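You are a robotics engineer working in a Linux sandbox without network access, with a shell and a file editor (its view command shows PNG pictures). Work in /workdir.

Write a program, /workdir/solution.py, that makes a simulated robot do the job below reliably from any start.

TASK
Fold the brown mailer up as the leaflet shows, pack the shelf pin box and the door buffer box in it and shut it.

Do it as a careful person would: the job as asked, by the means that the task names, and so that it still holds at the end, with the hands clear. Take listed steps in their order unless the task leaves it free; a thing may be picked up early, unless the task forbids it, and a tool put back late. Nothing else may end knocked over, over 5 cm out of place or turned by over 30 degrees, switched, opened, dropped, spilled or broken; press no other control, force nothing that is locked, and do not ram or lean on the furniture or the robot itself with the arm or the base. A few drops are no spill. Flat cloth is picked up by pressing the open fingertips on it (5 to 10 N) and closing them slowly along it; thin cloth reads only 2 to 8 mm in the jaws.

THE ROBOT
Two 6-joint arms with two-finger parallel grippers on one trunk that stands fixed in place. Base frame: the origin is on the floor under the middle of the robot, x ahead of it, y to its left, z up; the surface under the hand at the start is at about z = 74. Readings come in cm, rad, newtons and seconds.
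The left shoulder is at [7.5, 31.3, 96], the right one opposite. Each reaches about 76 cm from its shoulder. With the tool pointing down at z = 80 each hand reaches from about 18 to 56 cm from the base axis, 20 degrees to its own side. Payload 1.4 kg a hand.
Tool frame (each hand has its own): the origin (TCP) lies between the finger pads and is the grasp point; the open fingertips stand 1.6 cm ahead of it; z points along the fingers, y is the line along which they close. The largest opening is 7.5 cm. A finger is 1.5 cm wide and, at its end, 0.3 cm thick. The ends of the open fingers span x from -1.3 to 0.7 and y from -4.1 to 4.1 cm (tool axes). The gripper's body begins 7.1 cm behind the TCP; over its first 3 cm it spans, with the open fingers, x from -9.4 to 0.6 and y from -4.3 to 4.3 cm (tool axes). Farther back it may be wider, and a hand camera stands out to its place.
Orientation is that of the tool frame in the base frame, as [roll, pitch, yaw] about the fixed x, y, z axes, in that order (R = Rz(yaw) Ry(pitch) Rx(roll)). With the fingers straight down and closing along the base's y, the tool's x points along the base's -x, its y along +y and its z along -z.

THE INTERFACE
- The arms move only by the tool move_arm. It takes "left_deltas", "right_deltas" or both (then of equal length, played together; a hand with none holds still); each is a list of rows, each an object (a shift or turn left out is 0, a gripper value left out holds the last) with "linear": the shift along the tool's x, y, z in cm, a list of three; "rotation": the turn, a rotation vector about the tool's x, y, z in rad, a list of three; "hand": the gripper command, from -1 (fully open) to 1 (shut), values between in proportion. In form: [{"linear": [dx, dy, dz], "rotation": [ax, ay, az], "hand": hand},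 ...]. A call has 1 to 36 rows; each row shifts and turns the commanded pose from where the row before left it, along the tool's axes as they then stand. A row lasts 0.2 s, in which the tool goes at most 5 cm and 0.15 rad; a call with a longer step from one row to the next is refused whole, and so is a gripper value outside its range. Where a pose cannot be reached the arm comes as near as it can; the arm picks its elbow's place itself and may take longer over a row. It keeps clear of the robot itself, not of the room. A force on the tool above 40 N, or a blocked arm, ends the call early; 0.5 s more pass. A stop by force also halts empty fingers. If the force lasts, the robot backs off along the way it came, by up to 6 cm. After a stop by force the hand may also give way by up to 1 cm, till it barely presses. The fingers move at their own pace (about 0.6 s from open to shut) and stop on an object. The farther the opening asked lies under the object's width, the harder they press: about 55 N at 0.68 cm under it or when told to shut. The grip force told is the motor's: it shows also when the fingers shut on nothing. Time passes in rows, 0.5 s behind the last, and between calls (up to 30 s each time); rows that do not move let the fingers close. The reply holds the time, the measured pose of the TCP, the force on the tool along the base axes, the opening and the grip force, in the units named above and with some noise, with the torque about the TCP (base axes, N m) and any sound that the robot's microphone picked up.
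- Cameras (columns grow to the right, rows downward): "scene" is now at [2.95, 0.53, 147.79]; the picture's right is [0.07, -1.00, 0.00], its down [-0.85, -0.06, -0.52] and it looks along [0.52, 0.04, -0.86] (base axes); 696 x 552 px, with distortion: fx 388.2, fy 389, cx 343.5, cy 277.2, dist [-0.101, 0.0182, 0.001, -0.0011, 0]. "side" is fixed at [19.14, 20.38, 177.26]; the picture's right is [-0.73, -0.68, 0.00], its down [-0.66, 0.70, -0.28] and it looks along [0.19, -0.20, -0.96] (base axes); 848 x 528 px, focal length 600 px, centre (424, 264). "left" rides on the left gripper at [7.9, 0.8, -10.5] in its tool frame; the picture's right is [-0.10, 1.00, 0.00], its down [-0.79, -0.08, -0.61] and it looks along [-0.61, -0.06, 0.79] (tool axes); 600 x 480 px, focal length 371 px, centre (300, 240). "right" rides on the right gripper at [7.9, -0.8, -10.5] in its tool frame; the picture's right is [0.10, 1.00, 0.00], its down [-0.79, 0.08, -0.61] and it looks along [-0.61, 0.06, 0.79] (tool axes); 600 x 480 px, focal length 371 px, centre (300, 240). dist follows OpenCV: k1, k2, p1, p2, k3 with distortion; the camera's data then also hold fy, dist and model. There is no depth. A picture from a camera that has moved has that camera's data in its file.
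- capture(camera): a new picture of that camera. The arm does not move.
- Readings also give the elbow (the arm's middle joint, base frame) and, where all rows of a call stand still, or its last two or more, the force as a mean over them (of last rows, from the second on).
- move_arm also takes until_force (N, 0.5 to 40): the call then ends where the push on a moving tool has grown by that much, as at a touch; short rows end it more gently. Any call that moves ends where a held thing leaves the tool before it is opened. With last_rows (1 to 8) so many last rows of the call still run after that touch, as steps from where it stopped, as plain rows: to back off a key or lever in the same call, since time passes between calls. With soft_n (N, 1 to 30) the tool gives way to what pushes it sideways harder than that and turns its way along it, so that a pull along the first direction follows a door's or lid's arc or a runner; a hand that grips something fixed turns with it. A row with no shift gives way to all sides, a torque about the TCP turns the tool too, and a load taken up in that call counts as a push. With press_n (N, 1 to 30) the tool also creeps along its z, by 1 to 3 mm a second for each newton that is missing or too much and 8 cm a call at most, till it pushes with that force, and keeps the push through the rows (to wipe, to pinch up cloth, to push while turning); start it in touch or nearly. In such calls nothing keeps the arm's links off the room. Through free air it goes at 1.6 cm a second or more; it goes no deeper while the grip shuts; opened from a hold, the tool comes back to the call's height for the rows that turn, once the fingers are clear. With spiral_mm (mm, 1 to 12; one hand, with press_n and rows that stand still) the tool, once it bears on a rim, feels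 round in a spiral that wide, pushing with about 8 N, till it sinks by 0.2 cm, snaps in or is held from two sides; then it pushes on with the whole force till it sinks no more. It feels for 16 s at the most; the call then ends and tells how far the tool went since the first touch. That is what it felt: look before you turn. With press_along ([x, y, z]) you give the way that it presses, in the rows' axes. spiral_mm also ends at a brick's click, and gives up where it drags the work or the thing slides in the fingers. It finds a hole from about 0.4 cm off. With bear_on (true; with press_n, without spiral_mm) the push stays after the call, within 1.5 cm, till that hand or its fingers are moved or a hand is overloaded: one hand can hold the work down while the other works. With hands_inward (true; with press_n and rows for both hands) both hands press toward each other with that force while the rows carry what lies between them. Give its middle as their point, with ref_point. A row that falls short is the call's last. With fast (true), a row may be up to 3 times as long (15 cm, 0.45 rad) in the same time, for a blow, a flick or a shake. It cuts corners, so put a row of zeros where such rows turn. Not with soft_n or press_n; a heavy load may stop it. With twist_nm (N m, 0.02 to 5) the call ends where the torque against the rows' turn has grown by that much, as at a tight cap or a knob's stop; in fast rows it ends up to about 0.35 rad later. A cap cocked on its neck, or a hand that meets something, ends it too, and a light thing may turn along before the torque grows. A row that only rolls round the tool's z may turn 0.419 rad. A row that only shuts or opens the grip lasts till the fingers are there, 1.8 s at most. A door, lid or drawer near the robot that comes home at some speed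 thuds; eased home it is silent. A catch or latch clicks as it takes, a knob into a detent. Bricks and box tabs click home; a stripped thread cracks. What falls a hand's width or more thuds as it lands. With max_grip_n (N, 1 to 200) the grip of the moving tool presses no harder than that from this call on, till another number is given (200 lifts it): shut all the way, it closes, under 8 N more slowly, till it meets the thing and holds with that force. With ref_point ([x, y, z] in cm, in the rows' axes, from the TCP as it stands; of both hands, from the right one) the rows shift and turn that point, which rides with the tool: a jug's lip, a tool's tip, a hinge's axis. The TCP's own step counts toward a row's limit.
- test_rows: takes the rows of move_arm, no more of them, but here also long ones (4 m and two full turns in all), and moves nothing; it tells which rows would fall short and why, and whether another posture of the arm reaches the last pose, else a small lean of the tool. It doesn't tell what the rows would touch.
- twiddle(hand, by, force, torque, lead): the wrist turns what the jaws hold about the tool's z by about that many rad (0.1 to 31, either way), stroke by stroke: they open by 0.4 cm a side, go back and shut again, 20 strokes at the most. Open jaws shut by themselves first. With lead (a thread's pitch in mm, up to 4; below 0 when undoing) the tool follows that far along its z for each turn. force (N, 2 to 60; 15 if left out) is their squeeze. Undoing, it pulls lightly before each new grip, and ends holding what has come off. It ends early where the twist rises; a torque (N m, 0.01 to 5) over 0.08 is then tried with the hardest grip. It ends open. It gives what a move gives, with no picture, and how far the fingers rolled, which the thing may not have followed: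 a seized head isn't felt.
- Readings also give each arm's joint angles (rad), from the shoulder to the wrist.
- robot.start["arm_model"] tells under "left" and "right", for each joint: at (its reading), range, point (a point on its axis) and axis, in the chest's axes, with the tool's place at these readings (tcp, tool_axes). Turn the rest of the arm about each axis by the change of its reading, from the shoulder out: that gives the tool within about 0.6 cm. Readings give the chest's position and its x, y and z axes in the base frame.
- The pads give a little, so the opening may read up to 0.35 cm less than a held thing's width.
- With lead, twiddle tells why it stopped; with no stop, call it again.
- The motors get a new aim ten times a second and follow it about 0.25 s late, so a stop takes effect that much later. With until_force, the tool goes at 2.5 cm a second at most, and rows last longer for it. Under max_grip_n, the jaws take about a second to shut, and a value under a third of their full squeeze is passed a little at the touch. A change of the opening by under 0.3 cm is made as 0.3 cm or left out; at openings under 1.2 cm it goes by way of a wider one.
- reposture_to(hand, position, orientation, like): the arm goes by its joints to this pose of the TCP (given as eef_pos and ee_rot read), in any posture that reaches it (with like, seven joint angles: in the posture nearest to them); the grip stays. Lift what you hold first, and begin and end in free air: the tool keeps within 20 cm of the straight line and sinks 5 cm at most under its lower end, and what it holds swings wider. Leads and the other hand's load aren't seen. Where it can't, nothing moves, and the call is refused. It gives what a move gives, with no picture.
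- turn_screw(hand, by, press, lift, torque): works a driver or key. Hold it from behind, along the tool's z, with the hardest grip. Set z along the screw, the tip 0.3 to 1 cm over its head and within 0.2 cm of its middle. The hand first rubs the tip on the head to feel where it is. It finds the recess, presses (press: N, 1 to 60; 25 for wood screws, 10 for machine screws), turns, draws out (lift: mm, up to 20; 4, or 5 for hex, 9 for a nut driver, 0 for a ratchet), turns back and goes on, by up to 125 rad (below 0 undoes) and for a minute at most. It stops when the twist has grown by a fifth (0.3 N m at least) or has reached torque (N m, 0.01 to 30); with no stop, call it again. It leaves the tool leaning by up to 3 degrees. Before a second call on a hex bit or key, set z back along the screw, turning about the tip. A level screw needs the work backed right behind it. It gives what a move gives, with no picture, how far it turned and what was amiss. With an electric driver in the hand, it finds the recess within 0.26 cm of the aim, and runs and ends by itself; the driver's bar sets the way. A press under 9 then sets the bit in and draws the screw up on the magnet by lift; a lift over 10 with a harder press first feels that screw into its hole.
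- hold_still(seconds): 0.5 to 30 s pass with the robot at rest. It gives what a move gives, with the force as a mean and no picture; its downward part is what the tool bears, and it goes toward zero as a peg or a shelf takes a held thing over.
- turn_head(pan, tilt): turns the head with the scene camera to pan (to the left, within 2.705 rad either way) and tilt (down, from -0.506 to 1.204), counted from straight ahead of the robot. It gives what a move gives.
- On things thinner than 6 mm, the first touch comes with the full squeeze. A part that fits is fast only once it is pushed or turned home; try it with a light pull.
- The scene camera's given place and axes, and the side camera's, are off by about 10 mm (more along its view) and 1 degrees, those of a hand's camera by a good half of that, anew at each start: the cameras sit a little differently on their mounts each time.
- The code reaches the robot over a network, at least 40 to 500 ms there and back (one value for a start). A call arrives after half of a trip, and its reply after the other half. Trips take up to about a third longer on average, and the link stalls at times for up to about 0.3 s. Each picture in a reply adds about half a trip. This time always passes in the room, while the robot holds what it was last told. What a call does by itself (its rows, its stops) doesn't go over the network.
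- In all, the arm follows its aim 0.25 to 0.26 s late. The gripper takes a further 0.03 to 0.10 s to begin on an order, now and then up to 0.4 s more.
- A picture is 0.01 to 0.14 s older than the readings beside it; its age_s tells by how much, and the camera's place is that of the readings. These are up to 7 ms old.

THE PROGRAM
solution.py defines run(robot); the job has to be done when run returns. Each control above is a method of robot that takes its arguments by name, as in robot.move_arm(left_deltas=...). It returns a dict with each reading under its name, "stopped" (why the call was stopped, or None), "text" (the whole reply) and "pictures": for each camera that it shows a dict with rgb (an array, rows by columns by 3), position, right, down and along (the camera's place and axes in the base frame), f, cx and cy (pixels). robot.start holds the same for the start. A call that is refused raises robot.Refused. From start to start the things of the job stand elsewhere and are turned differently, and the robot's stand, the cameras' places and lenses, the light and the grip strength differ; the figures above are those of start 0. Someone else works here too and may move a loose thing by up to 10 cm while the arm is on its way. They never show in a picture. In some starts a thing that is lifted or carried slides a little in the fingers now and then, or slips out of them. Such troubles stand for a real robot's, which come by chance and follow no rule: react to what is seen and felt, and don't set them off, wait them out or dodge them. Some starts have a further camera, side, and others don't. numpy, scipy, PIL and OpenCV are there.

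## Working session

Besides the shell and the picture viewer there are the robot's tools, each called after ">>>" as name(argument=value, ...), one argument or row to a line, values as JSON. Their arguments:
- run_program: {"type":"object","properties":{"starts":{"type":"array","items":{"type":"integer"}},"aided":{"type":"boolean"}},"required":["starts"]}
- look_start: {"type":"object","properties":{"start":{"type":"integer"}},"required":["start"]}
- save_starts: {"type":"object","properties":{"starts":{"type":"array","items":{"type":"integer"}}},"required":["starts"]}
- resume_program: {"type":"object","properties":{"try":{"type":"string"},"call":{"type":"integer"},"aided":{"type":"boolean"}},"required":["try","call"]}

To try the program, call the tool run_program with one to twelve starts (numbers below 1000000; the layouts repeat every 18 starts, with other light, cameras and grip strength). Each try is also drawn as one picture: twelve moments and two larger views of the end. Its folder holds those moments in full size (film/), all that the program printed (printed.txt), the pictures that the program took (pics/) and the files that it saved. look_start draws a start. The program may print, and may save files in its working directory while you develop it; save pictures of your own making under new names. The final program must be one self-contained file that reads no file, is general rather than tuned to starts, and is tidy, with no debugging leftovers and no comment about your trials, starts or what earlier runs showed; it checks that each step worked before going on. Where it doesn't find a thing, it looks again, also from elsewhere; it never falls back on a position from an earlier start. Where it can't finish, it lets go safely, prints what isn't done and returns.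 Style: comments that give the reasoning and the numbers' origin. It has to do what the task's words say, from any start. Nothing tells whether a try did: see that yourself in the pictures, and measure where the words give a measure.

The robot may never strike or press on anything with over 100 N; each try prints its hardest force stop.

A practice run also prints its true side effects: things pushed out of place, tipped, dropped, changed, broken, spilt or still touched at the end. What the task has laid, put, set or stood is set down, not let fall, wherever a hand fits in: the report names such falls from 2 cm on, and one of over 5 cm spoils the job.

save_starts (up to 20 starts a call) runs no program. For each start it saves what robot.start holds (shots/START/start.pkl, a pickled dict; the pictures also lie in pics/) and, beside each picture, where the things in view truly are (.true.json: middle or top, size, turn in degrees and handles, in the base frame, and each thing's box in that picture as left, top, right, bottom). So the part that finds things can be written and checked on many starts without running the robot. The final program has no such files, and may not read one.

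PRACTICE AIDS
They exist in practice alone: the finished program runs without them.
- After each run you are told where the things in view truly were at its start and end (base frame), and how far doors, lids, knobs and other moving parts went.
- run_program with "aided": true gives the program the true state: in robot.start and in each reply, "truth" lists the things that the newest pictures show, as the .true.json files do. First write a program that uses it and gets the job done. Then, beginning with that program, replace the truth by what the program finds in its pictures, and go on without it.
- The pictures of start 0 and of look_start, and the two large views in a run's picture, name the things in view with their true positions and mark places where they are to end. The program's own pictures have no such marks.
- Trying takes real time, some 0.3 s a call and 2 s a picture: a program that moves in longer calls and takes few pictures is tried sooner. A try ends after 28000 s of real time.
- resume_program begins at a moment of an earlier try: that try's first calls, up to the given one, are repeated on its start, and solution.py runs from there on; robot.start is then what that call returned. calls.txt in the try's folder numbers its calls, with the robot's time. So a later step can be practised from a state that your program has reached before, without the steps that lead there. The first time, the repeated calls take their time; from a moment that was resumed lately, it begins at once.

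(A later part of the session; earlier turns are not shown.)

>>> run_program(
  starts=[632,633,636,637,638,639,640,641,642,644,645,646],
  aided=true,
)

```text
start 632: the program ran to its end; ended at 1120 s after 395 calls; force stops 0; side effects: none; picture: runs/093_start632/film.png
truly, at the start (base frame, cm): brown mailer middle [31.2, -2.2, 74.1], turned -110.0 degrees; shelf pin box middle [52.4, 49.0, 74.9], turned -168.0 degrees; brown mailer inside top [31.6, -2.3, 74.3], turned -110.0 degrees; door buffer box middle [55.1, -27.5, 74.9], turned -85.0 degrees; brown mailer back wall middle [40.5, -5.5, 74.1], turned to -0.0 degrees (shut 90.0, open 0.0); brown mailer right outer wall middle [26.5, -15.4, 74.1], turned to 0.0 degrees (shut 90.0, open 0.0); brown mailer right back ear middle [35.8, -18.2, 74.1], turned to 0.0 degrees (shut 90.0, open 0.0); brown mailer right wall top middle [25.3, -18.7, 74.1], turned to 0.0 degrees (shut 90.0, open 0.0); brown mailer front wall middle [22.0, 1.1, 74.1], turned to 0.0 degrees (shut 90.0, open 0.0); brown mailer right front ear middle [17.6, -11.7, 74.1], turned to -0.0 degrees (shut 90.0, open 0.0); brown mailer right inner wall middle [24.2, -21.9, 74.1], turned to 0.0 degrees (shut 90.0, open 0.0); brown mailer lid middle [49.5, -8.7, 74.1], turned to -0.0 degrees (shut 90.0, open 0.0); brown mailer right lid wing middle [45.6, -20.2, 74.1], turned to 0.0 degrees (shut 90.0, open 0.0); brown mailer left outer wall middle [35.9, 11.0, 74.1], turned to 0.0 degrees (shut 90.0, open 0.0); brown mailer left back ear middle [44.9, 7.2, 74.1], turned to 0.0 degrees (shut 90.0, open 0.0); brown mailer left front ear middle [26.6, 13.7, 74.1], turned to -0.0 degrees (shut 90.0, open 0.0)
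truly, at the end (base frame, cm): brown mailer middle [42.2, -0.6, 74.1], turned -85.0 degrees; shelf pin box middle [42.2, 3.4, 75.2], turned -176.0 degrees; brown mailer inside top [42.6, -0.5, 74.3], turned -85.0 degrees; door buffer box middle [42.8, -4.8, 75.2], turned 5.0 degrees; brown mailer left wall top middle [41.3, 9.9, 80.4], turned to 91.7 degrees (shut 90.0, open 0.0)
truly, parts that move: brown mailer back wall turns from 90 (shut) to 0 (open) degrees: -0 at the start, -0 to 143.5 on the way, 91.1 at the end; brown mailer right outer wall turns from 90 (shut) to 0 (open) degrees: 0 at the start, 0 to 90.4 on the way, 89.6 at the end; brown mailer right back ear turns from 90 (shut) to 0 (open) degrees: 0 at the start, -20 to 152 on the way, 89.6 at the end; brown mailer right wall top turns from 90 (shut) to 0 (open) degrees: 0 at the start, -0.1 to 98.9 on the way, 89.7 at the end; brown mailer front wall turns from 90 (shut) to 0 (open) degrees: 0 at the start, 0 to 145.8 on the way, 89.3 at the end; brown mailer right front ear turns from 90 (shut) to 0 (open) degrees: -0 at the start, -26.4 to 151.2 on the way, 89.6 at the end; brown mailer right inner wall turns from 90 (shut) to 0 (open) degrees: 0 at the start, 0 to 109.2 on the way, 89.6 at the end; brown mailer lid turns from 90 (shut) to 0 (open) degrees: -0 at the start, -78.4 to 89.4 on the way, 89.4 at the end

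start 633: the program ran to its end; ended at 1143 s after 398 calls; force stops 0; side effects: none; picture: runs/093_start633/film.png
truly, at the start (base frame, cm): brown mailer middle [44.5, 13.1, 74.1], turned -78.0 degrees; shelf pin box middle [53.0, 47.8, 74.9], turned 116.0 degrees; brown mailer inside top [44.9, 13.2, 74.3], turned -78.0 degrees; door buffer box middle [44.9, -29.7, 74.9], turned -117.0 degrees; brown mailer left inner wall middle [40.2, 33.6, 74.1], turned to 0.0 degrees (shut 90.0, open 0.0); brown mailer left wall top middle [40.9, 30.2, 74.1], turned to 0.0 degrees (shut 90.0, open 0.0); brown mailer left front ear middle [32.3, 24.3, 74.1], turned to -0.0 degrees (shut 90.0, open 0.0); brown mailer left outer wall middle [41.6, 26.8, 74.1], turned to 0.0 degrees (shut 90.0, open 0.0); brown mailer left back ear middle [51.2, 28.3, 74.1], turned to 0.0 degrees (shut 90.0, open 0.0); brown mailer right inner wall middle [48.9, -7.4, 74.1], turned to 0.0 degrees (shut 90.0, open 0.0)
truly, at the end (base frame, cm): brown mailer middle [41.2, -0.2, 74.1], turned -86.0 degrees; shelf pin box middle [41.2, 3.9, 75.2], turned -177.0 degrees; brown mailer inside top [41.6, -0.2, 74.3], turned -86.0 degrees; door buffer box middle [42.1, -4.3, 75.2], turned -175.0 degrees; brown mailer left wall top middle [40.4, 10.3, 80.4], turned to 91.5 degrees (shut 90.0, open 0.0); brown mailer left front ear middle [36.7, 10.0, 77.2], turned to 89.6 degrees (shut 90.0, open 0.0); brown mailer right front ear middle [38.4, -11.0, 77.2], turned to 89.6 degrees (shut 90.0, open 0.0)
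truly, parts that move: brown mailer left inner wall turns from 90 (shut) to 0 (open) degrees: 0 at the start, 0 to 106.3 on the way, 87.9 at the end; brown mailer left wall top turns from 90 (shut) to 0 (open) degrees: 0 at the start, -0.1 to 99.1 on the way, 91.5 at the end; brown mailer left front ear turns from 90 (shut) to 0 (open) degrees: -0 at the start, -20 to 159.1 on the way, 89.6 at the end; brown mailer left outer wall turns from 90 (shut) to 0 (open) degrees: 0 at the start, 0 to 90.5 on the way, 89.6 at the end; brown mailer left back ear turns from 90 (shut) to 0 (open) degrees: 0 at the start, -15.8 to 157.7 on the way, 89.6 at the end; brown mailer right inner wall turns from 90 (shut) to 0 (open) degrees: 0 at the start, 0 to 108.8 on the way, 89 at the end; brown mailer front wall turns from 90 (shut) to 0 (open) degrees: 0 at the start, 0 to 143.5 on the way, 89.3 at the end; brown mailer back wall turns from 90 (shut) to 0 (open) degrees: -0 at the start, -0 to 142.1 on the way, 91.1 at the end

start 636: the program ran to its end; ended at 1173 s after 425 calls; force stops 0; side effects: none; picture: runs/093_start636/film.png
truly, at the start (base frame, cm): brown mailer middle [43.3, -4.9, 74.1], turned 108.0 degrees; shelf pin box middle [27.3, 29.0, 74.9], turned 1.0 degrees; brown mailer inside top [42.9, -5.0, 74.3], turned 108.0 degrees; door buffer box middle [62.9, -28.5, 74.9], turned -90.0 degrees; brown mailer right back ear middle [29.9, 4.9, 74.1], turned to 0.0 degrees (shut 90.0, open 0.0); brown mailer right lid wing middle [20.9, 0.5, 74.1], turned to 0.0 degrees (shut 90.0, open 0.0); brown mailer right wall top middle [37.9, 11.8, 74.1], turned to 0.0 degrees (shut 90.0, open 0.0); brown mailer right outer wall middle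 [39.0, 8.4, 74.1], turned to 0.0 degrees (shut 90.0, open 0.0); brown mailer right inner wall middle [36.8, 15.0, 74.1], turned to 0.0 degrees (shut 90.0, open 0.0); brown mailer back wall middle [34.0, -7.9, 74.1], turned to -0.0 degrees (shut 90.0, open 0.0); brown mailer lid middle [24.8, -10.9, 74.1], turned to 0.0 degrees (shut 90.0, open 0.0); brown mailer right front ear middle [48.3, 11.0, 74.1], turned to -0.0 degrees (shut 90.0, open 0.0); brown mailer tuck flap middle [16.0, -13.8, 74.1], turned to -0.0 degrees (shut 90.0, open 0.0); brown mailer left lid wing middle [28.4, -22.4, 74.1], turned to 0.0 degrees (shut 90.0, open 0.0); brown mailer front wall middle [52.6, -1.8, 74.1], turned to 0.0 degrees (shut 90.0, open 0.0); brown mailer left back ear middle [38.3, -20.7, 74.1], turned to 0.0 degrees (shut 90.0, open 0.0)
truly, at the end (base frame, cm): brown mailer middle [41.3, -0.7, 74.1], turned -91.0 degrees; shelf pin box middle [41.9, 3.4, 75.2], turned -1.0 degrees; brown mailer inside top [41.7, -0.7, 74.3], turned -91.0 degrees; door buffer box middle [41.3, -5.1, 75.2], turned -1.0 degrees
truly, parts that move: brown mailer right back ear turns from 90 (shut) to 0 (open) degrees: 0 at the start, -0.4 to 146.6 on the way, 89.6 at the end; brown mailer right lid wing turns from 90 (shut) to 0 (open) degrees: 0 at the start, 0 to 162.9 on the way, 89.8 at the end; brown mailer right wall top turns from 90 (shut) to 0 (open) degrees: 0 at the start, -0.1 to 98.6 on the way, 89.5 at the end; brown mailer right outer wall turns from 90 (shut) to 0 (open) degrees: 0 at the start, 0 to 90.4 on the way, 89.6 at the end; brown mailer right inner wall turns from 90 (shut) to 0 (open) degrees: 0 at the start, 0 to 106 on the way, 89.8 at the end; brown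 mailer back wall turns from 90 (shut) to 0 (open) degrees: -0 at the start, -0 to 134.3 on the way, 91 at the end; brown mailer lid turns from 90 (shut) to 0 (open) degrees: 0 at the start, -72 to 91 on the way, 91 at the end; brown mailer right front ear turns from 90 (shut) to 0 (open) degrees: -0 at the start, -24.5 to 151.2 on the way, 89.6 at the end

start 637: the program ran to its end; ended at 1073 s after 397 calls; force stops 0; side effects: none; picture: runs/093_start637/film.png
truly, at the start (base frame, cm): brown mailer middle [27.5, -1.4, 74.1], turned -115.0 degrees; shelf pin box middle [29.2, 27.7, 74.9], turned -56.0 degrees; brown mailer inside top [27.9, -1.6, 74.3], turned -115.0 degrees; door buffer box middle [51.0, -36.2, 74.9], turned -132.0 degrees; brown mailer left outer wall middle [33.4, 11.3, 74.1], turned to 0.0 degrees (shut 90.0, open 0.0); brown mailer left wall top middle [34.8, 14.4, 74.1], turned to 0.0 degrees (shut 90.0, open 0.0); brown mailer right lid wing middle [40.2, -20.6, 74.1], turned to 0.0 degrees (shut 90.0, open 0.0); brown mailer right back ear middle [30.6, -17.7, 74.1], turned to 0.0 degrees (shut 90.0, open 0.0); brown mailer left front ear middle [24.4, 14.9, 74.1], turned to -0.0 degrees (shut 90.0, open 0.0); brown mailer left inner wall middle [36.3, 17.5, 74.1], turned to 0.0 degrees (shut 90.0, open 0.0); brown mailer back wall middle [36.4, -5.6, 74.1], turned to -0.0 degrees (shut 90.0, open 0.0); brown mailer lid middle [45.1, -9.6, 74.1], turned to -0.0 degrees (shut 90.0, open 0.0); brown mailer left back ear middle [41.9, 6.7, 74.1], turned to 0.0 degrees (shut 90.0, open 0.0); brown mailer right outer wall middle [21.6, -14.1, 74.1], turned to 0.0 degrees (shut 90.0, open 0.0); brown mailer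 front wall middle [18.6, 2.7, 74.1], turned to 0.0 degrees (shut 90.0, open 0.0); brown mailer right wall top middle [20.2, -17.3, 74.1], turned to 0.0 degrees (shut 90.0, open 0.0)
truly, at the end (base frame, cm): brown mailer middle [43.8, 0.6, 74.1], turned -86.0 degrees; shelf pin box middle [43.9, 4.4, 75.2], turned 3.0 degrees; brown mailer inside top [44.2, 0.6, 74.3], turned -86.0 degrees; door buffer box middle [44.4, -3.8, 75.2], turned -177.0 degrees
truly, parts that move: brown mailer left outer wall turns from 90 (shut) to 0 (open) degrees: 0 at the start, 0 to 90.5 on the way, 89.6 at the end; brown mailer left wall top turns from 90 (shut) to 0 (open) degrees: 0 at the start, -0.1 to 99.1 on the way, 91.4 at the end; brown mailer right lid wing turns from 90 (shut) to 0 (open) degrees: 0 at the start, 0 to 164.5 on the way, 91.2 at the end; brown mailer right back ear turns from 90 (shut) to 0 (open) degrees: 0 at the start, -13.2 to 157 on the way, 89.6 at the end; brown mailer left front ear turns from 90 (shut) to 0 (open) degrees: -0 at the start, -28.3 to 159.8 on the way, 89.6 at the end; brown mailer left inner wall turns from 90 (shut) to 0 (open) degrees: 0 at the start, 0 to 109.5 on the way, 88 at the end; brown mailer back wall turns from 90 (shut) to 0 (open) degrees: -0 at the start, -0 to 141.2 on the way, 90.9 at the end; brown mailer lid turns from 90 (shut) to 0 (open) degrees: -0 at the start, -78.5 to 91.1 on the way, 91.1 at the end

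start 638: the program ran to its end; ended at 1178 s after 406 calls; force stops 0; side effects: none; picture: runs/093_start638/film.png
truly, at the start (base frame, cm): brown mailer middle [41.6, 3.1, 74.1], turned -67.0 degrees; shelf pin box middle [49.6, 35.2, 74.9], turned 164.0 degrees; brown mailer inside top [41.9, 3.3, 74.3], turned -67.0 degrees; door buffer box middle [35.9, -30.4, 74.9], turned 176.0 degrees; brown mailer right front ear middle [37.9, -13.1, 74.1], turned to -0.0 degrees (shut 90.0, open 0.0); brown mailer right wall top middle [48.4, -13.0, 74.1], turned to 0.0 degrees (shut 90.0, open 0.0); brown mailer right outer wall middle [47.0, -9.8, 74.1], turned to 0.0 degrees (shut 90.0, open 0.0); brown mailer right inner wall middle [49.7, -16.1, 74.1], turned to 0.0 degrees (shut 90.0, open 0.0); brown mailer front wall middle [32.6, -0.7, 74.1], turned to 0.0 degrees (shut 90.0, open 0.0); brown mailer right back ear middle [55.7, -5.5, 74.1], turned to 0.0 degrees (shut 90.0, open 0.0); brown mailer back wall middle [50.6, 7.0, 74.1], turned to -0.0 degrees (shut 90.0, open 0.0); brown mailer left front ear middle [27.4, 11.8, 74.1], turned to -0.0 degrees (shut 90.0, open 0.0); brown mailer left outer wall middle [36.1, 16.0, 74.1], turned to 0.0 degrees (shut 90.0, open 0.0); brown mailer right lid wing middle [64.3, -0.3, 74.1], turned to 0.0 degrees (shut 90.0, open 0.0); brown mailer left inner wall middle [33.4, 22.4, 74.1], turned to 0.0 degrees (shut 90.0, open 0.0); brown mailer left wall top middle [34.8, 19.2, 74.1], turned to 0.0 degrees (shut 90.0, open 0.0)
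truly, at the end (base frame, cm): brown mailer middle [42.2, 1.9, 74.1], turned -85.0 degrees; shelf pin box middle [42.4, 6.1, 75.2], turned -176.0 degrees; brown mailer inside top [42.6, 1.9, 74.3], turned -85.0 degrees; door buffer box middle [42.9, -2.2, 75.2], turned -176.0 degrees; brown mailer left wall top middle [41.4, 12.4, 80.5], turned to 89.6 degrees (shut 90.0, open 0.0)
truly, parts that move: brown mailer right front ear turns from 90 (shut) to 0 (open) degrees: -0 at the start, -27.6 to 149.7 on the way, 89.6 at the end; brown mailer right wall top turns from 90 (shut) to 0 (open) degrees: 0 at the start, -0.1 to 98.9 on the way, 91 at the end; brown mailer right outer wall turns from 90 (shut) to 0 (open) degrees: 0 at the start, 0 to 90.4 on the way, 89.6 at the end; brown mailer right inner wall turns from 90 (shut) to 0 (open) degrees: 0 at the start, 0 to 104.2 on the way, 88.4 at the end; brown mailer front wall turns from 90 (shut) to 0 (open) degrees: 0 at the start, 0 to 146.3 on the way, 89.3 at the end; brown mailer right back ear turns from 90 (shut) to 0 (open) degrees: 0 at the start, -20.9 to 155 on the way, 89.6 at the end; brown mailer back wall turns from 90 (shut) to 0 (open) degrees: -0 at the start, -0 to 143.9 on the way, 91 at the end; brown mailer left front ear turns from 90 (shut) to 0 (open) degrees: -0 at the start, -27.6 to 157.2 on the way, 89.6 at the end
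Trouble while trying to fold up the back wall: a hand fell short

start 639: the program ran to its end; ended at 1085 s after 379 calls; force stops 0; side effects: none; picture: runs/093_start639/film.png
truly, at the start (base frame, cm): brown mailer middle [26.9, 11.8, 74.1], turned -107.0 degrees; shelf pin box middle [42.6, 38.3, 74.9], turned 132.0 degrees; brown mailer inside top [27.3, 11.7, 74.3], turned -107.0 degrees; door buffer box middle [53.5, -11.9, 74.9], turned -132.0 degrees; brown mailer left outer wall middle [31.0, 25.2, 74.1], turned to 0.0 degrees (shut 90.0, open 0.0); brown mailer left wall top middle [32.0, 28.6, 74.1], turned to 0.0 degrees (shut 90.0, open 0.0); brown mailer left inner wall middle [32.9, 31.8, 74.1], turned to 0.0 degrees (shut 90.0, open 0.0); brown mailer left front ear middle [21.5, 27.5, 74.1], turned to -0.0 degrees (shut 90.0, open 0.0); brown mailer left back ear middle [40.1, 21.9, 74.1], turned to 0.0 degrees (shut 90.0, open 0.0); brown mailer front wall middle [17.6, 14.6, 74.1], turned to 0.0 degrees (shut 90.0, open 0.0); brown mailer back wall middle [36.3, 9.0, 74.1], turned to -0.0 degrees (shut 90.0, open 0.0); brown mailer left lid wing middle [49.2, 17.7, 74.1], turned to 0.0 degrees (shut 90.0, open 0.0); brown mailer lid middle [45.5, 6.2, 74.1], turned to -0.0 degrees (shut 90.0, open 0.0); brown mailer right outer wall middle [22.9, -1.6, 74.1], turned to 0.0 degrees (shut 90.0, open 0.0); brown mailer right back ear middle [32.3, -3.9, 74.1], turned to 0.0 degrees (shut 90.0, open 0.0); brown mailer right inner wall middle [20.9, -8.2, 74.1], turned to 0.0 degrees (shut 90.0, open 0.0)
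truly, at the end (base frame, cm): brown mailer middle [43.5, 0.3, 74.1], turned -88.0 degrees; shelf pin box middle [43.8, 4.3, 75.2], turned -178.0 degrees; brown mailer inside top [43.9, 0.3, 74.3], turned -88.0 degrees; door buffer box middle [44.3, -3.6, 75.2], turned -178.0 degrees
truly, parts that move: brown mailer left outer wall turns from 90 (shut) to 0 (open) degrees: 0 at the start, 0 to 90.4 on the way, 89.6 at the end; brown mailer left wall top turns from 90 (shut) to 0 (open) degrees: 0 at the start, -0.1 to 99.1 on the way, 91.8 at the end; brown mailer left inner wall turns from 90 (shut) to 0 (open) degrees: 0 at the start, 0 to 105.1 on the way, 87.5 at the end; brown mailer left front ear turns from 90 (shut) to 0 (open) degrees: -0 at the start, -25.6 to 158.7 on the way, 89.6 at the end; brown mailer left back ear turns from 90 (shut) to 0 (open) degrees: 0 at the start, -22.6 to 158.8 on the way, 89.6 at the end; brown mailer front wall turns from 90 (shut) to 0 (open) degrees: 0 at the start, 0 to 145.5 on the way, 89.4 at the end; brown mailer back wall turns from 90 (shut) to 0 (open) degrees: -0 at the start, -0 to 144.5 on the way, 91 at the end; brown mailer left lid wing turns from 90 (shut) to 0 (open) degrees: 0 at the start, 0 to 162.5 on the way, 89.9 at the end

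start 640: the program ran to its end; ended at 1125 s after 397 calls; force stops 0; side effects: none; picture: runs/093_start640/film.png
truly, at the start (base frame, cm): brown mailer middle [42.7, 14.4, 74.1], turned -114.0 degrees; shelf pin box middle [60.9, 42.1, 74.9], turned 161.0 degrees; brown mailer inside top [43.1, 14.3, 74.3], turned -114.0 degrees; door buffer box middle [36.4, -20.1, 74.9], turned 111.0 degrees; brown mailer right inner wall middle [34.2, -4.7, 74.1], turned to 0.0 degrees (shut 90.0, open 0.0); brown mailer right wall top middle [35.6, -1.5, 74.1], turned to 0.0 degrees (shut 90.0, open 0.0); brown mailer right front ear middle [28.4, 6.1, 74.1], turned to -0.0 degrees (shut 90.0, open 0.0); brown mailer right outer wall middle [37.0, 1.6, 74.1], turned to 0.0 degrees (shut 90.0, open 0.0); brown mailer right back ear middle [46.1, -1.8, 74.1], turned to 0.0 degrees (shut 90.0, open 0.0); brown mailer front wall middle [33.8, 18.4, 74.1], turned to 0.0 degrees (shut 90.0, open 0.0); brown mailer right lid wing middle [55.7, -4.6, 74.1], turned to 0.0 degrees (shut 90.0, open 0.0); brown mailer back wall middle [51.7, 10.4, 74.1], turned to -0.0 degrees (shut 90.0, open 0.0); brown mailer left front ear middle [39.4, 30.7, 74.1], turned to -0.0 degrees (shut 90.0, open 0.0); brown mailer left inner wall middle [51.2, 33.5, 74.1], turned to 0.0 degrees (shut 90.0, open 0.0); brown mailer lid middle [60.5, 6.5, 74.1], turned to -0.0 degrees (shut 90.0, open 0.0); brown mailer left wall top middle [49.8, 30.4, 74.1], turned to 0.0 degrees (shut 90.0, open 0.0)
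truly, at the end (base frame, cm): brown mailer middle [42.1, 0.2, 74.1], turned -82.0 degrees; shelf pin box middle [42.0, 4.3, 75.2], turned -173.0 degrees; brown mailer inside top [42.5, 0.3, 74.3], turned -82.0 degrees; door buffer box middle [43.1, -4.0, 75.2], turned -173.0 degrees; brown mailer left wall top middle [40.7, 10.7, 80.4], turned to 91.0 degrees (shut 90.0, open 0.0)
truly, parts that move: brown mailer right inner wall turns from 90 (shut) to 0 (open) degrees: 0 at the start, 0 to 101.6 on the way, 89.4 at the end; brown mailer right wall top turns from 90 (shut) to 0 (open) degrees: 0 at the start, -0.1 to 98.6 on the way, 90 at the end; brown mailer right front ear turns from 90 (shut) to 0 (open) degrees: -0 at the start, -21.9 to 150.8 on the way, 89.6 at the end; brown mailer right outer wall turns from 90 (shut) to 0 (open) degrees: 0 at the start, 0 to 90.4 on the way, 89.6 at the end; brown mailer right back ear turns from 90 (shut) to 0 (open) degrees: 0 at the start, -17.6 to 151.4 on the way, 89.6 at the end; brown mailer front wall turns from 90 (shut) to 0 (open) degrees: 0 at the start, 0 to 144.2 on the way, 89.3 at the end; brown mailer right lid wing turns from 90 (shut) to 0 (open) degrees: 0 at the start, 0 to 163.8 on the way, 90.8 at the end; brown mailer back wall turns from 90 (shut) to 0 (open) degrees: -0 at the start, -0 to 142.6 on the way, 91.1 at the end

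start 641: the program ran to its end; ended at 1030 s after 383 calls; force stops 0; side effects: none; picture: runs/093_start641/film.png
truly, at the start (base frame, cm): brown mailer middle [33.2, -1.3, 74.1], turned -87.0 degrees; shelf pin box middle [29.4, 31.2, 74.9], turned 13.0 degrees; brown mailer inside top [33.6, -1.2, 74.3], turned -87.0 degrees; door buffer box middle [28.2, -37.7, 74.9], turned 40.0 degrees; brown mailer right inner wall middle [34.5, -22.1, 74.1], turned to 0.0 degrees (shut 90.0, open 0.0); brown mailer left outer wall middle [32.4, 12.7, 74.1], turned to 0.0 degrees (shut 90.0, open 0.0); brown mailer right wall top middle [34.3, -18.7, 74.1], turned to 0.0 degrees (shut 90.0, open 0.0); brown mailer right outer wall middle [34.1, -15.2, 74.1], turned to 0.0 degrees (shut 90.0, open 0.0); brown mailer left wall top middle [32.2, 16.2, 74.1], turned to 0.0 degrees (shut 90.0, open 0.0); brown mailer left front ear middle [22.8, 11.6, 74.1], turned to -0.0 degrees (shut 90.0, open 0.0); brown mailer right back ear middle [43.7, -14.1, 74.1], turned to 0.0 degrees (shut 90.0, open 0.0); brown mailer left back ear middle [42.1, 12.8, 74.1], turned to 0.0 degrees (shut 90.0, open 0.0); brown mailer left inner wall middle [32.0, 19.6, 74.1], turned to 0.0 degrees (shut 90.0, open 0.0); brown mailer front wall middle [23.5, -1.8, 74.1], turned to 0.0 degrees (shut 90.0, open 0.0); brown mailer right front ear middle [24.4, -15.3, 74.1], turned to -0.0 degrees (shut 90.0, open 0.0); brown mailer back wall middle [43.0, -0.7, 74.1], turned to -0.0 degrees (shut 90.0, open 0.0)
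truly, at the end (base frame, cm): brown mailer middle [42.8, 0.4, 74.1], turned -83.0 degrees; shelf pin box middle [42.9, 4.4, 75.2], turned 6.0 degrees; brown mailer inside top [43.2, 0.4, 74.3], turned -83.0 degrees
truly, parts that move: brown mailer right inner wall turns from 90 (shut) to 0 (open) degrees: 0 at the start, 0 to 109.7 on the way, 89.4 at the end; brown mailer left outer wall turns from 90 (shut) to 0 (open) degrees: 0 at the start, 0 to 90.4 on the way, 89.6 at the end; brown mailer right wall top turns from 90 (shut) to 0 (open) degrees: 0 at the start, -0.1 to 98.9 on the way, 89.9 at the end; brown mailer right outer wall turns from 90 (shut) to 0 (open) degrees: 0 at the start, 0 to 90.4 on the way, 89.6 at the end; brown mailer left wall top turns from 90 (shut) to 0 (open) degrees: 0 at the start, -0.1 to 98.9 on the way, 90.1 at the end; brown mailer left front ear turns from 90 (shut) to 0 (open) degrees: -0 at the start, -27.8 to 160.7 on the way, 89.6 at the end; brown mailer right back ear turns from 90 (shut) to 0 (open) degrees: 0 at the start, -14.5 to 150.8 on the way, 89.6 at the end; brown mailer left back ear turns from 90 (shut) to 0 (open) degrees: 0 at the start, -14.5 to 156.9 on the way, 89.6 at the end

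start 642: the program ran to its end; ended at 1079 s after 392 calls; force stops 0; side effects: none; picture: runs/093_start642/film.png
truly, at the start (base frame, cm): brown mailer middle [35.7, -10.3, 74.1], turned -105.0 degrees; shelf pin box middle [51.7, 14.7, 74.9], turned 178.0 degrees; brown mailer inside top [36.1, -10.4, 74.3], turned -105.0 degrees; door buffer box middle [43.6, -47.1, 74.9], turned 145.0 degrees; brown mailer right inner wall middle [30.3, -30.5, 74.1], turned to 0.0 degrees (shut 90.0, open 0.0); brown mailer right wall top middle [31.2, -27.2, 74.1], turned to 0.0 degrees (shut 90.0, open 0.0); brown mailer left inner wall middle [41.1, 9.9, 74.1], turned to 0.0 degrees (shut 90.0, open 0.0); brown mailer right outer wall middle [32.1, -23.8, 74.1], turned to 0.0 degrees (shut 90.0, open 0.0); brown mailer right back ear middle [41.6, -25.8, 74.1], turned to 0.0 degrees (shut 90.0, open 0.0); brown mailer left front ear middle [29.8, 5.2, 74.1], turned to -0.0 degrees (shut 90.0, open 0.0); brown mailer left wall top middle [40.2, 6.6, 74.1], turned to 0.0 degrees (shut 90.0, open 0.0); brown mailer right front ear middle [22.9, -20.8, 74.1], turned to -0.0 degrees (shut 90.0, open 0.0); brown mailer left outer wall middle [39.3, 3.2, 74.1], turned to 0.0 degrees (shut 90.0, open 0.0)
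truly, at the end (base frame, cm): brown mailer middle [43.0, 0.9, 74.1], turned -88.0 degrees; shelf pin box middle [43.2, 4.5, 75.2], turned -178.0 degrees; brown mailer inside top [43.4, 0.9, 74.3], turned -88.0 degrees; door buffer box middle [43.4, -3.1, 75.2], turned -177.0 degrees; brown mailer left wall top middle [42.6, 11.4, 80.4], turned to 94.4 degrees (shut 90.0, open 0.0)
truly, parts that move: brown mailer right inner wall turns from 90 (shut) to 0 (open) degrees: 0 at the start, 0 to 109.8 on the way, 88.7 at the end; brown mailer right wall top turns from 90 (shut) to 0 (open) degrees: 0 at the start, -0.1 to 99.3 on the way, 90.7 at the end; brown mailer left inner wall turns from 90 (shut) to 0 (open) degrees: 0 at the start, 0 to 103.5 on the way, 85 at the end; brown mailer right outer wall turns from 90 (shut) to 0 (open) degrees: 0 at the start, 0 to 90.4 on the way, 89.6 at the end; brown mailer right back ear turns from 90 (shut) to 0 (open) degrees: 0 at the start, -6.6 to 149.3 on the way, 89.6 at the end; brown mailer left front ear turns from 90 (shut) to 0 (open) degrees: -0 at the start, -25.9 to 159.5 on the way, 89.6 at the end; brown mailer left wall top turns from 90 (shut) to 0 (open) degrees: 0 at the start, -0.1 to 99 on the way, 94.4 at the end; brown mailer right front ear turns from 90 (shut) to 0 (open) degrees: -0 at the start, -25.9 to 151.9 on the way, 89.6 at the end
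Trouble while trying to move the two small boxes out of the way: the fingertip missed the shelf pin box

start 644: the program ran to its end; ended at 1054 s after 403 calls; force stops 0; side effects: none; picture: runs/093_start644/film.png
truly, at the start (base frame, cm): brown mailer middle [44.7, -1.2, 74.1], turned -120.0 degrees; shelf pin box middle [39.1, 25.2, 74.9], turned -150.0 degrees; brown mailer inside top [45.0, -1.4, 74.3], turned -120.0 degrees; door buffer box middle [52.2, -43.8, 74.9], turned -13.0 degrees; brown mailer right inner wall middle [34.1, -19.2, 74.1], turned to 0.0 degrees (shut 90.0, open 0.0); brown mailer right wall top middle [35.8, -16.2, 74.1], turned to 0.0 degrees (shut 90.0, open 0.0); brown mailer right front ear middle [29.5, -7.9, 74.1], turned to -0.0 degrees (shut 90.0, open 0.0); brown mailer right outer wall middle [37.6, -13.2, 74.1], turned to 0.0 degrees (shut 90.0, open 0.0); brown mailer right back ear middle [46.2, -17.7, 74.1], turned to 0.0 degrees (shut 90.0, open 0.0); brown mailer front wall middle [36.2, 3.8, 74.1], turned to 0.0 degrees (shut 90.0, open 0.0); brown mailer back wall middle [53.1, -6.2, 74.1], turned to -0.0 degrees (shut 90.0, open 0.0); brown mailer right lid wing middle [55.4, -21.5, 74.1], turned to 0.0 degrees (shut 90.0, open 0.0); brown mailer left front ear middle [43.2, 15.4, 74.1], turned to -0.0 degrees (shut 90.0, open 0.0); brown mailer lid middle [61.4, -11.0, 74.1], turned to -0.0 degrees (shut 90.0, open 0.0); brown mailer left outer wall middle [51.8, 10.9, 74.1], turned to 0.0 degrees (shut 90.0, open 0.0)
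truly, at the end (base frame, cm): brown mailer middle [44.0, 0.4, 74.1], turned -84.0 degrees; shelf pin box middle [43.9, 4.2, 75.2], turned -174.0 degrees; brown mailer inside top [44.4, 0.5, 74.3], turned -84.0 degrees; door buffer box middle [44.9, -3.7, 75.2], turned 6.0 degrees; brown mailer left wall top middle [42.9, 10.9, 80.5], turned to 90.4 degrees (shut 90.0, open 0.0)
truly, parts that move: brown mailer right inner wall turns from 90 (shut) to 0 (open) degrees: 0 at the start, 0 to 106.8 on the way, 88.2 at the end; brown mailer right wall top turns from 90 (shut) to 0 (open) degrees: 0 at the start, -0.1 to 98.8 on the way, 91.2 at the end; brown mailer right front ear turns from 90 (shut) to 0 (open) degrees: -0 at the start, -25.3 to 151 on the way, 89.6 at the end; brown mailer right outer wall turns from 90 (shut) to 0 (open) degrees: 0 at the start, 0 to 90.4 on the way, 89.6 at the end; brown mailer right back ear turns from 90 (shut) to 0 (open) degrees: 0 at the start, -17.4 to 153.8 on the way, 89.6 at the end; brown mailer front wall turns from 90 (shut) to 0 (open) degrees: 0 at the start, 0 to 145.5 on the way, 89.5 at the end; brown mailer back wall turns from 90 (shut) to 0 (open) degrees: -0 at the start, -0 to 142.6 on the way, 90.9 at the end; brown mailer right lid wing turns from 90 (shut) to 0 (open) degrees: 0 at the start, 0 to 166.6 on the way, 93.4 at the end

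start 645: the program ran to its end; ended at 1037 s after 396 calls; force stops 0; side effects: none; picture: runs/093_start645/film.png
truly, at the start (base frame, cm): brown mailer middle [25.6, -3.6, 74.1], turned -101.0 degrees; shelf pin box middle [40.7, 26.9, 74.9], turned 158.0 degrees; brown mailer inside top [26.0, -3.7, 74.3], turned -101.0 degrees; door buffer box middle [54.3, -32.7, 74.9], turned 11.0 degrees; brown mailer left wall top middle [29.0, 13.6, 74.1], turned to 0.0 degrees (shut 90.0, open 0.0); brown mailer left outer wall middle [28.3, 10.1, 74.1], turned to 0.0 degrees (shut 90.0, open 0.0); brown mailer left inner wall middle [29.6, 16.9, 74.1], turned to 0.0 degrees (shut 90.0, open 0.0); brown mailer left back ear middle [37.7, 7.8, 74.1], turned to 0.0 degrees (shut 90.0, open 0.0); brown mailer left front ear middle [18.7, 11.5, 74.1], turned to -0.0 degrees (shut 90.0, open 0.0); brown mailer left lid wing middle [47.2, 4.5, 74.1], turned to 0.0 degrees (shut 90.0, open 0.0); brown mailer back wall middle [35.2, -5.5, 74.1], turned to -0.0 degrees (shut 90.0, open 0.0); brown mailer front wall middle [16.0, -1.7, 74.1], turned to 0.0 degrees (shut 90.0, open 0.0); brown mailer lid middle [44.7, -7.3, 74.1], turned to -0.0 degrees (shut 90.0, open 0.0); brown mailer right inner wall middle [21.6, -24.1, 74.1], turned to 0.0 degrees (shut 90.0, open 0.0); brown mailer right wall top middle [22.2, -20.8, 74.1], turned to 0.0 degrees (shut 90.0, open 0.0); brown mailer right outer wall middle [22.9, -17.3, 74.1], turned to 0.0 degrees (shut 90.0, open 0.0)
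truly, at the end (base frame, cm): brown mailer middle [43.3, 1.4, 74.1], turned -86.0 degrees; shelf pin box middle [43.3, 5.2, 75.2], turned -177.0 degrees; brown mailer inside top [43.7, 1.4, 74.3], turned -86.0 degrees; door buffer box middle [43.7, -2.9, 75.2], turned 3.0 degrees
truly, parts that move: brown mailer left wall top turns from 90 (shut) to 0 (open) degrees: 0 at the start, -0.1 to 99.2 on the way, 93.2 at the end; brown mailer left outer wall turns from 90 (shut) to 0 (open) degrees: 0 at the start, 0 to 90.4 on the way, 89.6 at the end; brown mailer left inner wall turns from 90 (shut) to 0 (open) degrees: 0 at the start, 0 to 109.1 on the way, 86.1 at the end; brown mailer left back ear turns from 90 (shut) to 0 (open) degrees: 0 at the start, -9.8 to 155.6 on the way, 89.6 at the end; brown mailer left front ear turns from 90 (shut) to 0 (open) degrees: -0 at the start, -27 to 156.6 on the way, 89.6 at the end; brown mailer left lid wing turns from 90 (shut) to 0 (open) degrees: 0 at the start, 0 to 168.5 on the way, 93.2 at the end; brown mailer back wall turns from 90 (shut) to 0 (open) degrees: -0 at the start, -0 to 139.6 on the way, 91.1 at the end; brown mailer front wall turns from 90 (shut) to 0 (open) degrees: 0 at the start, 0 to 146 on the way, 89.3 at the end

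start 646: the program ran to its end; ended at 1035 s after 389 calls; force stops 0; side effects: none; picture: runs/093_start646/film.png
truly, at the start (base frame, cm): brown mailer middle [35.1, -3.2, 74.1], turned -76.0 degrees; shelf pin box middle [34.5, 32.6, 74.9], turned -167.0 degrees; brown mailer inside top [35.5, -3.1, 74.3], turned -76.0 degrees; door buffer box middle [50.1, -38.7, 74.9], turned -131.0 degrees; brown mailer left outer wall middle [31.8, 10.4, 74.1], turned to 0.0 degrees (shut 90.0, open 0.0); brown mailer right outer wall middle [38.4, -16.8, 74.1], turned to 0.0 degrees (shut 90.0, open 0.0); brown mailer left wall top middle [31.0, 13.8, 74.1], turned to 0.0 degrees (shut 90.0, open 0.0); brown mailer right wall top middle [39.3, -20.2, 74.1], turned to 0.0 degrees (shut 90.0, open 0.0); brown mailer right front ear middle [28.9, -18.6, 74.1], turned to -0.0 degrees (shut 90.0, open 0.0); brown mailer right inner wall middle [40.1, -23.6, 74.1], turned to 0.0 degrees (shut 90.0, open 0.0); brown mailer left inner wall middle [30.2, 17.1, 74.1], turned to 0.0 degrees (shut 90.0, open 0.0); brown mailer left front ear middle [22.6, 7.6, 74.1], turned to -0.0 degrees (shut 90.0, open 0.0); brown mailer left back ear middle [41.4, 12.1, 74.1], turned to 0.0 degrees (shut 90.0, open 0.0); brown mailer right back ear middle [47.7, -14.1, 74.1], turned to 0.0 degrees (shut 90.0, open 0.0); brown mailer front wall middle [25.6, -5.5, 74.1], turned to 0.0 degrees (shut 90.0, open 0.0); brown mailer back wall middle [44.7, -0.9, 74.1], turned to -0.0 degrees (shut 90.0, open 0.0)
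truly, at the end (base frame, cm): brown mailer middle [41.4, 1.0, 74.1], turned -87.0 degrees; shelf pin box middle [41.6, 5.2, 75.2], turned -178.0 degrees; brown mailer inside top [41.8, 1.0, 74.3], turned -87.0 degrees; door buffer box middle [41.8, -3.2, 75.2], turned -178.0 degrees; brown mailer left wall top middle [40.9, 11.5, 80.5], turned to 89.9 degrees (shut 90.0, open 0.0); brown mailer left front ear middle [37.2, 11.3, 77.2], turned to 89.6 degrees (shut 90.0, open 0.0)
truly, parts that move: brown mailer left outer wall turns from 90 (shut) to 0 (open) degrees: 0 at the start, 0 to 90.4 on the way, 89.6 at the end; brown mailer right outer wall turns from 90 (shut) to 0 (open) degrees: 0 at the start, 0 to 90.4 on the way, 89.6 at the end; brown mailer left wall top turns from 90 (shut) to 0 (open) degrees: 0 at the start, -0.1 to 99.2 on the way, 89.9 at the end; brown mailer right wall top turns from 90 (shut) to 0 (open) degrees: 0 at the start, -0.1 to 98 on the way, 90.8 at the end; brown mailer right front ear turns from 90 (shut) to 0 (open) degrees: -0 at the start, -24 to 150 on the way, 89.6 at the end; brown mailer right inner wall turns from 90 (shut) to 0 (open) degrees: 0 at the start, 0 to 105.1 on the way, 88.6 at the end; brown mailer left inner wall turns from 90 (shut) to 0 (open) degrees: 0 at the start, 0 to 105 on the way, 89.4 at the end; brown mailer left front ear turns from 90 (shut) to 0 (open) degrees: -0 at the start, -24 to 160.2 on the way, 89.6 at the end
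```

```bash
cd /workdir && cat > end.sh <<'EOF'
#!/bin/bash
r=$(printf %03d $1)
grep -H "^END" runs/${r}_*/log.txt | sed 's/runs.[0-9]*_start//; s/.log.txt//' | cut -c1-125; grep -H "Trouble" runs/${r}_*/log.txt | cut -c1-200; grep -h "TEXT" runs/${r}_*/log.txt | sed 's/TEXT [0-9]*//; s/[0-9.]\+/N/g' | sort | uniq -c | sort -rn | head -20 | cut -c1-200
for f in runs/${r}_*/log.txt; do echo -n "${f:14:3} "; grep "crease_wing<f" $f | grep -oE "g(0\.[6-9]|1\.[0-4])[0-9]/[0-9.]+" | tr '\n' ' '; grep "tuck_in<shut_lid" $f | sed -n '5p' | grep -oE "l[0-9]+ t[0-9]+" | tr '\n' ' '; grep "INSPECT lid" $f | awk '{printf $3" "}'; echo; done
EOF
chmod +x end.sh; ./end.sh 93
```

```text
632:END [] #395 t1120 T 42.2 -0.6 -85 f89 b91 l89 t90 E90,90,90,90 L90,92,88 R90,90,90 W91,92 s[42.2, 3.4, 75.2]-176 d[42.8, 
633:END [] #398 t1143 T 41.2 -0.2 -86 f89 b91 l91 t89 E90,90,90,90 L90,92,88 R90,90,89 W93,92 s[41.2, 3.9, 75.2]-177 d[42.1, 
636:END [] #425 t1173 T 41.3 -0.7 -91 f89 b91 l91 t89 E90,90,90,90 L90,90,90 R90,90,90 W92,90 s[41.9, 3.4, 75.2]-1 d[41.3, -5
637:END [] #397 t1073 T 43.8 0.6 -86 f89 b91 l91 t88 E90,90,90,90 L90,91,88 R90,91,88 W92,91 s[43.9, 4.4, 75.2]3 d[44.4, -3.8
638:END [] #406 t1177 T 42.2 1.9 -85 f89 b91 l91 t89 E90,90,90,90 L90,90,90 R90,91,88 W92,94 s[42.4, 6.1, 75.2]-176 d[42.9, -
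639:END [] #379 t1085 T 43.5 0.3 -88 f89 b91 l91 t88 E90,90,90,90 L90,92,88 R90,90,89 W90,93 s[43.8, 4.3, 75.2]-178 d[44.3, -
640:END [] #397 t1125 T 42.1 0.2 -82 f89 b91 l91 t89 E90,90,90,90 L90,91,88 R90,90,89 W92,91 s[42.0, 4.3, 75.2]-173 d[43.1, -
641:END [] #383 t1030 T 42.8 0.4 -83 f89 b91 l91 t89 E90,90,90,90 L90,90,89 R90,90,89 W92,93 s[42.9, 4.4, 75.2]6 d[43.4, -3.8
642:END [] #392 t1079 T 43.0 0.9 -88 f89 b91 l91 t89 E90,90,90,90 L90,94,85 R90,91,89 W93,92 s[43.2, 4.5, 75.2]-178 d[43.4, -
644:END [] #403 t1054 T 44.0 0.4 -84 f90 b91 l91 t88 E90,90,90,90 L90,90,89 R90,91,88 W93,93 s[43.9, 4.2, 75.2]-174 d[44.9, -
645:END [] #396 t1037 T 43.3 1.4 -86 f89 b91 l91 t89 E90,90,90,90 L90,93,86 R90,90,89 W93,93 s[43.3, 5.2, 75.2]-177 d[43.7, -
646:END [] #389 t1035 T 41.4 1.0 -87 f89 b91 l91 t89 E90,90,90,90 L90,90,89 R90,91,89 W90,92 s[41.6, 5.2, 75.2]-178 d[41.8, -
runs/093_start638/log.txt:Trouble while trying to fold up the back wall: a hand fell short
runs/093_start642/log.txt:Trouble while trying to move the two small boxes out of the way: the fingertip missed the shelf pin box
     24     heard: click, click
      2     the left forearm leant on something, up to N N
      1     right hand out of reach, approached as far as the arm can: row N (row N: the arm would meet the robot's body; short by N cm and N rad)
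      1     right hand out of reach, approached as far as the arm can: row N (row N: joint N at its end (N is at the shoulder); short by N cm and N rad)
632 g0.98/1.7 g0.98/1.6 l63 t121 52.8(51.3) 65.9(64.4) 89.3(89.4) 
633 g0.90/2.2 g1.02/1.7 l64 t124 52.5(51.2) 65.9(64.6) 90.1(90.6) 
636 g0.88/2.1 g0.98/2.1 l68 t115 52.6(52.0) 69.2(68.9) 84.9(91.0) 
637 g0.99/1.8 g0.96/1.9 l76 t108 54.3(53.2) 76.3(75.8) 88.5(91.1) 
638 g1.05/2.3 g0.84/2.1 l70 t117 54.0(52.8) 70.8(69.7) 89.0(91.0) 
639 g1.03/1.6 g0.97/1.7 l73 t112 54.1(52.7) 75.1(73.3) 89.2(91.1) 
640 g0.99/1.7 g1.04/1.9 l69 t116 53.6(52.3) 70.2(69.1) 89.5(91.0) 
641 g0.98/1.4 g0.87/1.9 l73 t110 54.1(53.1) 73.8(72.9) 88.5(91.0) 
642 g0.92/1.7 g0.96/2.1 l69 t117 53.6(52.4) 70.9(70.1) 88.9(91.0) 
644 g0.94/1.7 g1.04/2.0 l73 t115 53.5(53.0) 74.1(73.8) 88.4(91.1) 
645 g0.94/1.3 g0.87/2.2 l67 t117 53.4(52.6) 68.5(68.0) 84.4(91.0) 
646 g0.86/2.3 g1.01/1.9 l72 t110 53.7(52.7) 73.9(73.2) 88.2(91.0) 
```

```bash
cd /workdir; cp -r src old/src93; grep -B8 -A14 "^Trouble" runs/093_start638/log.txt | cut -c1-200; echo; grep -B8 -A8 "^Trouble" runs/093_start642/log.txt | cut -c1-200; grep -B1 -A1 -H "TEXT.*\(leant\|reach\)" runs/093_*/log.txt | cut -c10-220
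```

```text
STEP fold up the back wall #50 t105 T 41.6 3.1 -67 s[34.7, 41.1, 74.9]166 d[37.9, -39.6, 74.9]173
  LOOK 42.0 1.9 -69 | T 41.6 3.1 -67
#52 press<drag_mailer l -21.1,4.1,9.6 e-0.1,0.1,0.3 F-1,-2,-0 g0.00/40.7 r 21.1,-4.3,9.0 e0.1,-0.3,-0.3 F-0,-6,-0 g0.00/41.0 | T 41.6 3.1 -67
#53 press<drag_mailer l -21.1,4.2,1.8 e-0.1,0.2,0.3 F-0,-1,2 g0.00/41.6 r 21.1,-3.8,1.4 e0.1,0.2,-0.1 F-1,-4,1 g0.00/40.7 | T 41.6 3.1 -67
#54 press<drag_mailer l -21.1,4.1,0.3 e-0.1,0.1,0.0 F-0,1,9 g0.00/41.3 r 21.2,-4.0,0.1 e0.2,-0.0,-0.2 F1,4,10 g0.00/40.8 | T 41.6 3.1 -67
#55 slide<drag_mailer l -21.2,0.3,0.4 e-0.1,0.1,0.0 F-1,6,12 g0.00/41.3 r 18.4,-14.8,0.0 e1.7,5.0,-0.1 F6,11,15 g0.00/41.3 | T 36.6 1.7 -71
   TEXT 56 right hand out of reach, approached as far as the arm can: row 17 (row 17: the arm would meet the robot's body; short by 0.6 cm and 0.0 rad)
#56 slide<drag_mailer l -21.3,-0.4,0.2 e-0.0,-0.0,-0.0 F-0,1,7 g0.00/41.6 r 17.1,-19.2,-0.2 e-0.0,-0.0,-0.0 F6,8,16 g0.00/41.2 | T 36.5 1.5 -71
Trouble while trying to fold up the back wall: a hand fell short
#57 let_go<retreat l -20.3,-0.7,0.7 e1.0,-0.3,0.4 F2,2,12 g2.46/0.1 | T 36.5 1.6 -71
#58 let_go<retreat l -22.9,-0.7,5.7 e-0.3,-1.0,-0.3 F1,-1,-2 g2.50/0.0 | T 36.4 1.7 -71
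#59 retreat l -22.8,-0.4,10.7 e-0.3,-0.7,-0.3 F1,0,-3 g2.50/0.0 | T 36.4 1.7 -71
#60 retreat l -48.1,-2.5,25.4 e0.2,0.0,0.4 F0,2,-0 g7.46/0.1 | T 36.4 1.7 -71
#62 let_go<retreat r 15.9,-19.0,0.1 e-1.2,0.3,0.3 F1,12,17 g2.44/0.0 | T 36.4 1.7 -71
#63 let_go<retreat r 16.3,-27.3,5.8 e-1.6,-6.4,0.2 F0,1,-2 g2.50/0.1 | T 36.4 1.7 -71
#64 retreat r 16.7,-25.6,10.3 e-1.2,-4.7,-0.3 F-0,-1,-2 g2.50/0.0 | T 36.4 1.7 -71
   TEXT 65 right hand out of reach, approached as far as the arm can: row 11 (row 11: joint 4 at its end (1 is at the shoulder); short by 0.9 cm and 0.017 rad)
#65 retreat r 36.3,-33.9,24.5 e-0.0,-0.0,-0.0 F-3,-3,-2 g7.50/0.1 | T 36.4 1.7 -71
#66 wait 0.5 | T 36.4 1.7 -71
STEP fold up the back wall #66 t142 T 36.4 1.7 -71 s[34.7, 41.1, 74.9]166 d[37.9, -39.6, 74.9]173
#67 park<look r 37.4,-36.3,25.1 e0.1,-0.1,0.1 F4,2,3 g7.50/0.1 | T 36.4 1.7 -71
  LOOK 36.9 0.6 -72 | T 36.4 1.7 -71
#70 press<drag_mailer l -21.2,4.1,9.4 e-0.2,0.1,0.1 F-0,-1,1 g0.00/43.5 r 21.1,3.9,9.3 e0.1,-0.1,0.0 F-2,-7,-0 g0.00/40.7 | T 36.4 1.7 -71

STEP move the two small boxes out of the way #27 t56 T 35.7 -10.3 -105 s[51.7, 14.7, 74.9]178 d[43.6, -47.1, 74.9]145
  ITEM shelf ([51.0, 13.3, 75.9], 178, True) | s[51.7, 14.7, 74.9]178 d[43.6, -47.1, 74.9]145
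  ITEM door  ([41.2, -47.9, 75.8], 145, False) | s[51.7, 14.7, 74.9]178 d[43.6, -47.1, 74.9]145
  ITEM shelf ([50.9, 13.3, 75.9], 176, True) | s[51.7, 14.7, 74.9]178 d[43.6, -47.1, 74.9]145
#31 hover<drag_item l -31.6,7.9,11.2 e0.1,0.1,-0.0 F1,-6,-2 g0.00/40.0 | s[51.7, 14.7, 74.9]178 d[43.6, -47.1, 74.9]145
  ITEM shelf ([50.7, 13.7, 75.9], 176, True) | s[51.7, 14.7, 74.9]178 d[43.6, -47.1, 74.9]145
#33 drag_item<put_aside l -28.6,8.8,3.2 e-0.1,-0.0,0.1 F-0,1,1 g0.00/40.2 | s[56.6, 13.5, 74.9]177 d[43.6, -47.1, 74.9]145
#34 drag_item<put_aside l -29.4,8.7,0.8 e-0.9,-0.1,-1.1 F1,1,0 g0.00/40.8 | s[56.6, 13.5, 74.9]177 d[43.6, -47.1, 74.9]145
Trouble while trying to move the two small boxes out of the way: the fingertip missed the shelf pin box
#35 let_go<retreat l -29.4,9.0,1.1 e-0.0,0.3,0.2 F0,-7,2 g2.48/0.0 | T 35.7 -10.3 -105
#36 let_go<retreat l -31.2,8.1,6.2 e0.0,0.0,-0.2 F-1,8,-1 g2.48/0.0 | T 35.7 -10.3 -105
#37 retreat l -31.2,7.9,11.1 e0.0,-0.1,-0.3 F1,-0,-2 g2.48/0.1 | T 35.7 -10.3 -105
#38 retreat l -51.4,-27.5,24.9 e-0.1,0.2,-0.1 F-3,2,2 g7.52/0.1 | T 35.7 -10.3 -105
#39 wait 0.5 | T 35.7 -10.3 -105
STEP move the two small boxes out of the way #39 t74 T 35.7 -10.3 -105 s[56.6, 13.5, 74.9]177 d[43.6, -47.1, 74.9]145
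  ITEM shelf ([55.6, 12.0, 75.9], 178, True) | s[56.6, 13.5, 74.9]177 d[43.6, -47.1, 74.9]145
  ITEM door  ([41.2, -47.9, 75.8], 145, False) | s[56.6, 13.5, 74.9]177 d[43.6, -47.1, 74.9]145
start637/log.txt-#353 shut<shut_on_card r 6.0,6.8,22.6 e-0.0,-0.2,-0.2 F0,-1,3 g0.24/30.3 | T 43.9 0.6 -92 f90 b90 l-2 t14 E90,90,90,90 L90,91,88 R90,91,88 W92,91
start637/log.txt:   TEXT 355 the left forearm leant on something, up to 5 N
start637/log.txt-#355 crease_tuck<f r 6.4,2.5,20.7 e0.4,0.7,-0.0 F-4,8,0 g0.22/30.2 | T 43.7 0.4 -93 f90 b90 l5 t60 E90,90,90,90 L90,91,88 R90,91,88 W92,91
start637/log.txt:   TEXT 356 the left forearm leant on something, up to 4 N
start637/log.txt-#356 let_go<crease_tuck l -6.2,-6.5,3.8 e0.3,0.2,-0.2 F0,-1,0 g3.06/0.2 | T 43.7 0.5 -93 f90 b90 l6 t59 E90,90,90,90 L90,91,88 R90,91,88 W92,91

start638/log.txt-#55 slide<drag_mailer l -21.2,0.3,0.4 e-0.1,0.1,0.0 F-1,6,12 g0.00/41.3 r 18.4,-14.8,0.0 e1.7,5.0,-0.1 F6,11,15 g0.00/41.3 | T 36.6 1.7 -71
start638/log.txt:   TEXT 56 right hand out of reach, approached as far as the arm can: row 17 (row 17: the arm would meet the robot's body; short by 0.6 cm and 0.0 rad)
start638/log.txt-#56 slide<drag_mailer l -21.3,-0.4,0.2 e-0.0,-0.0,-0.0 F-0,1,7 g0.00/41.6 r 17.1,-19.2,-0.2 e-0.0,-0.0,-0.0 F6,8,16 g0.00/41.2 | T 36.5 1.5 -71

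start638/log.txt-#64 retreat r 16.7,-25.6,10.3 e-1.2,-4.7,-0.3 F-0,-1,-2 g2.50/0.0 | T 36.4 1.7 -71
start638/log.txt:   TEXT 65 right hand out of reach, approached as far as the arm can: row 11 (row 11: joint 4 at its end (1 is at the shoulder); short by 0.9 cm and 0.017 rad)
start638/log.txt-#65 retreat r 36.3,-33.9,24.5 e-0.0,-0.0,-0.0 F-3,-3,-2 g7.50/0.1 | T 36.4 1.7 -71
```

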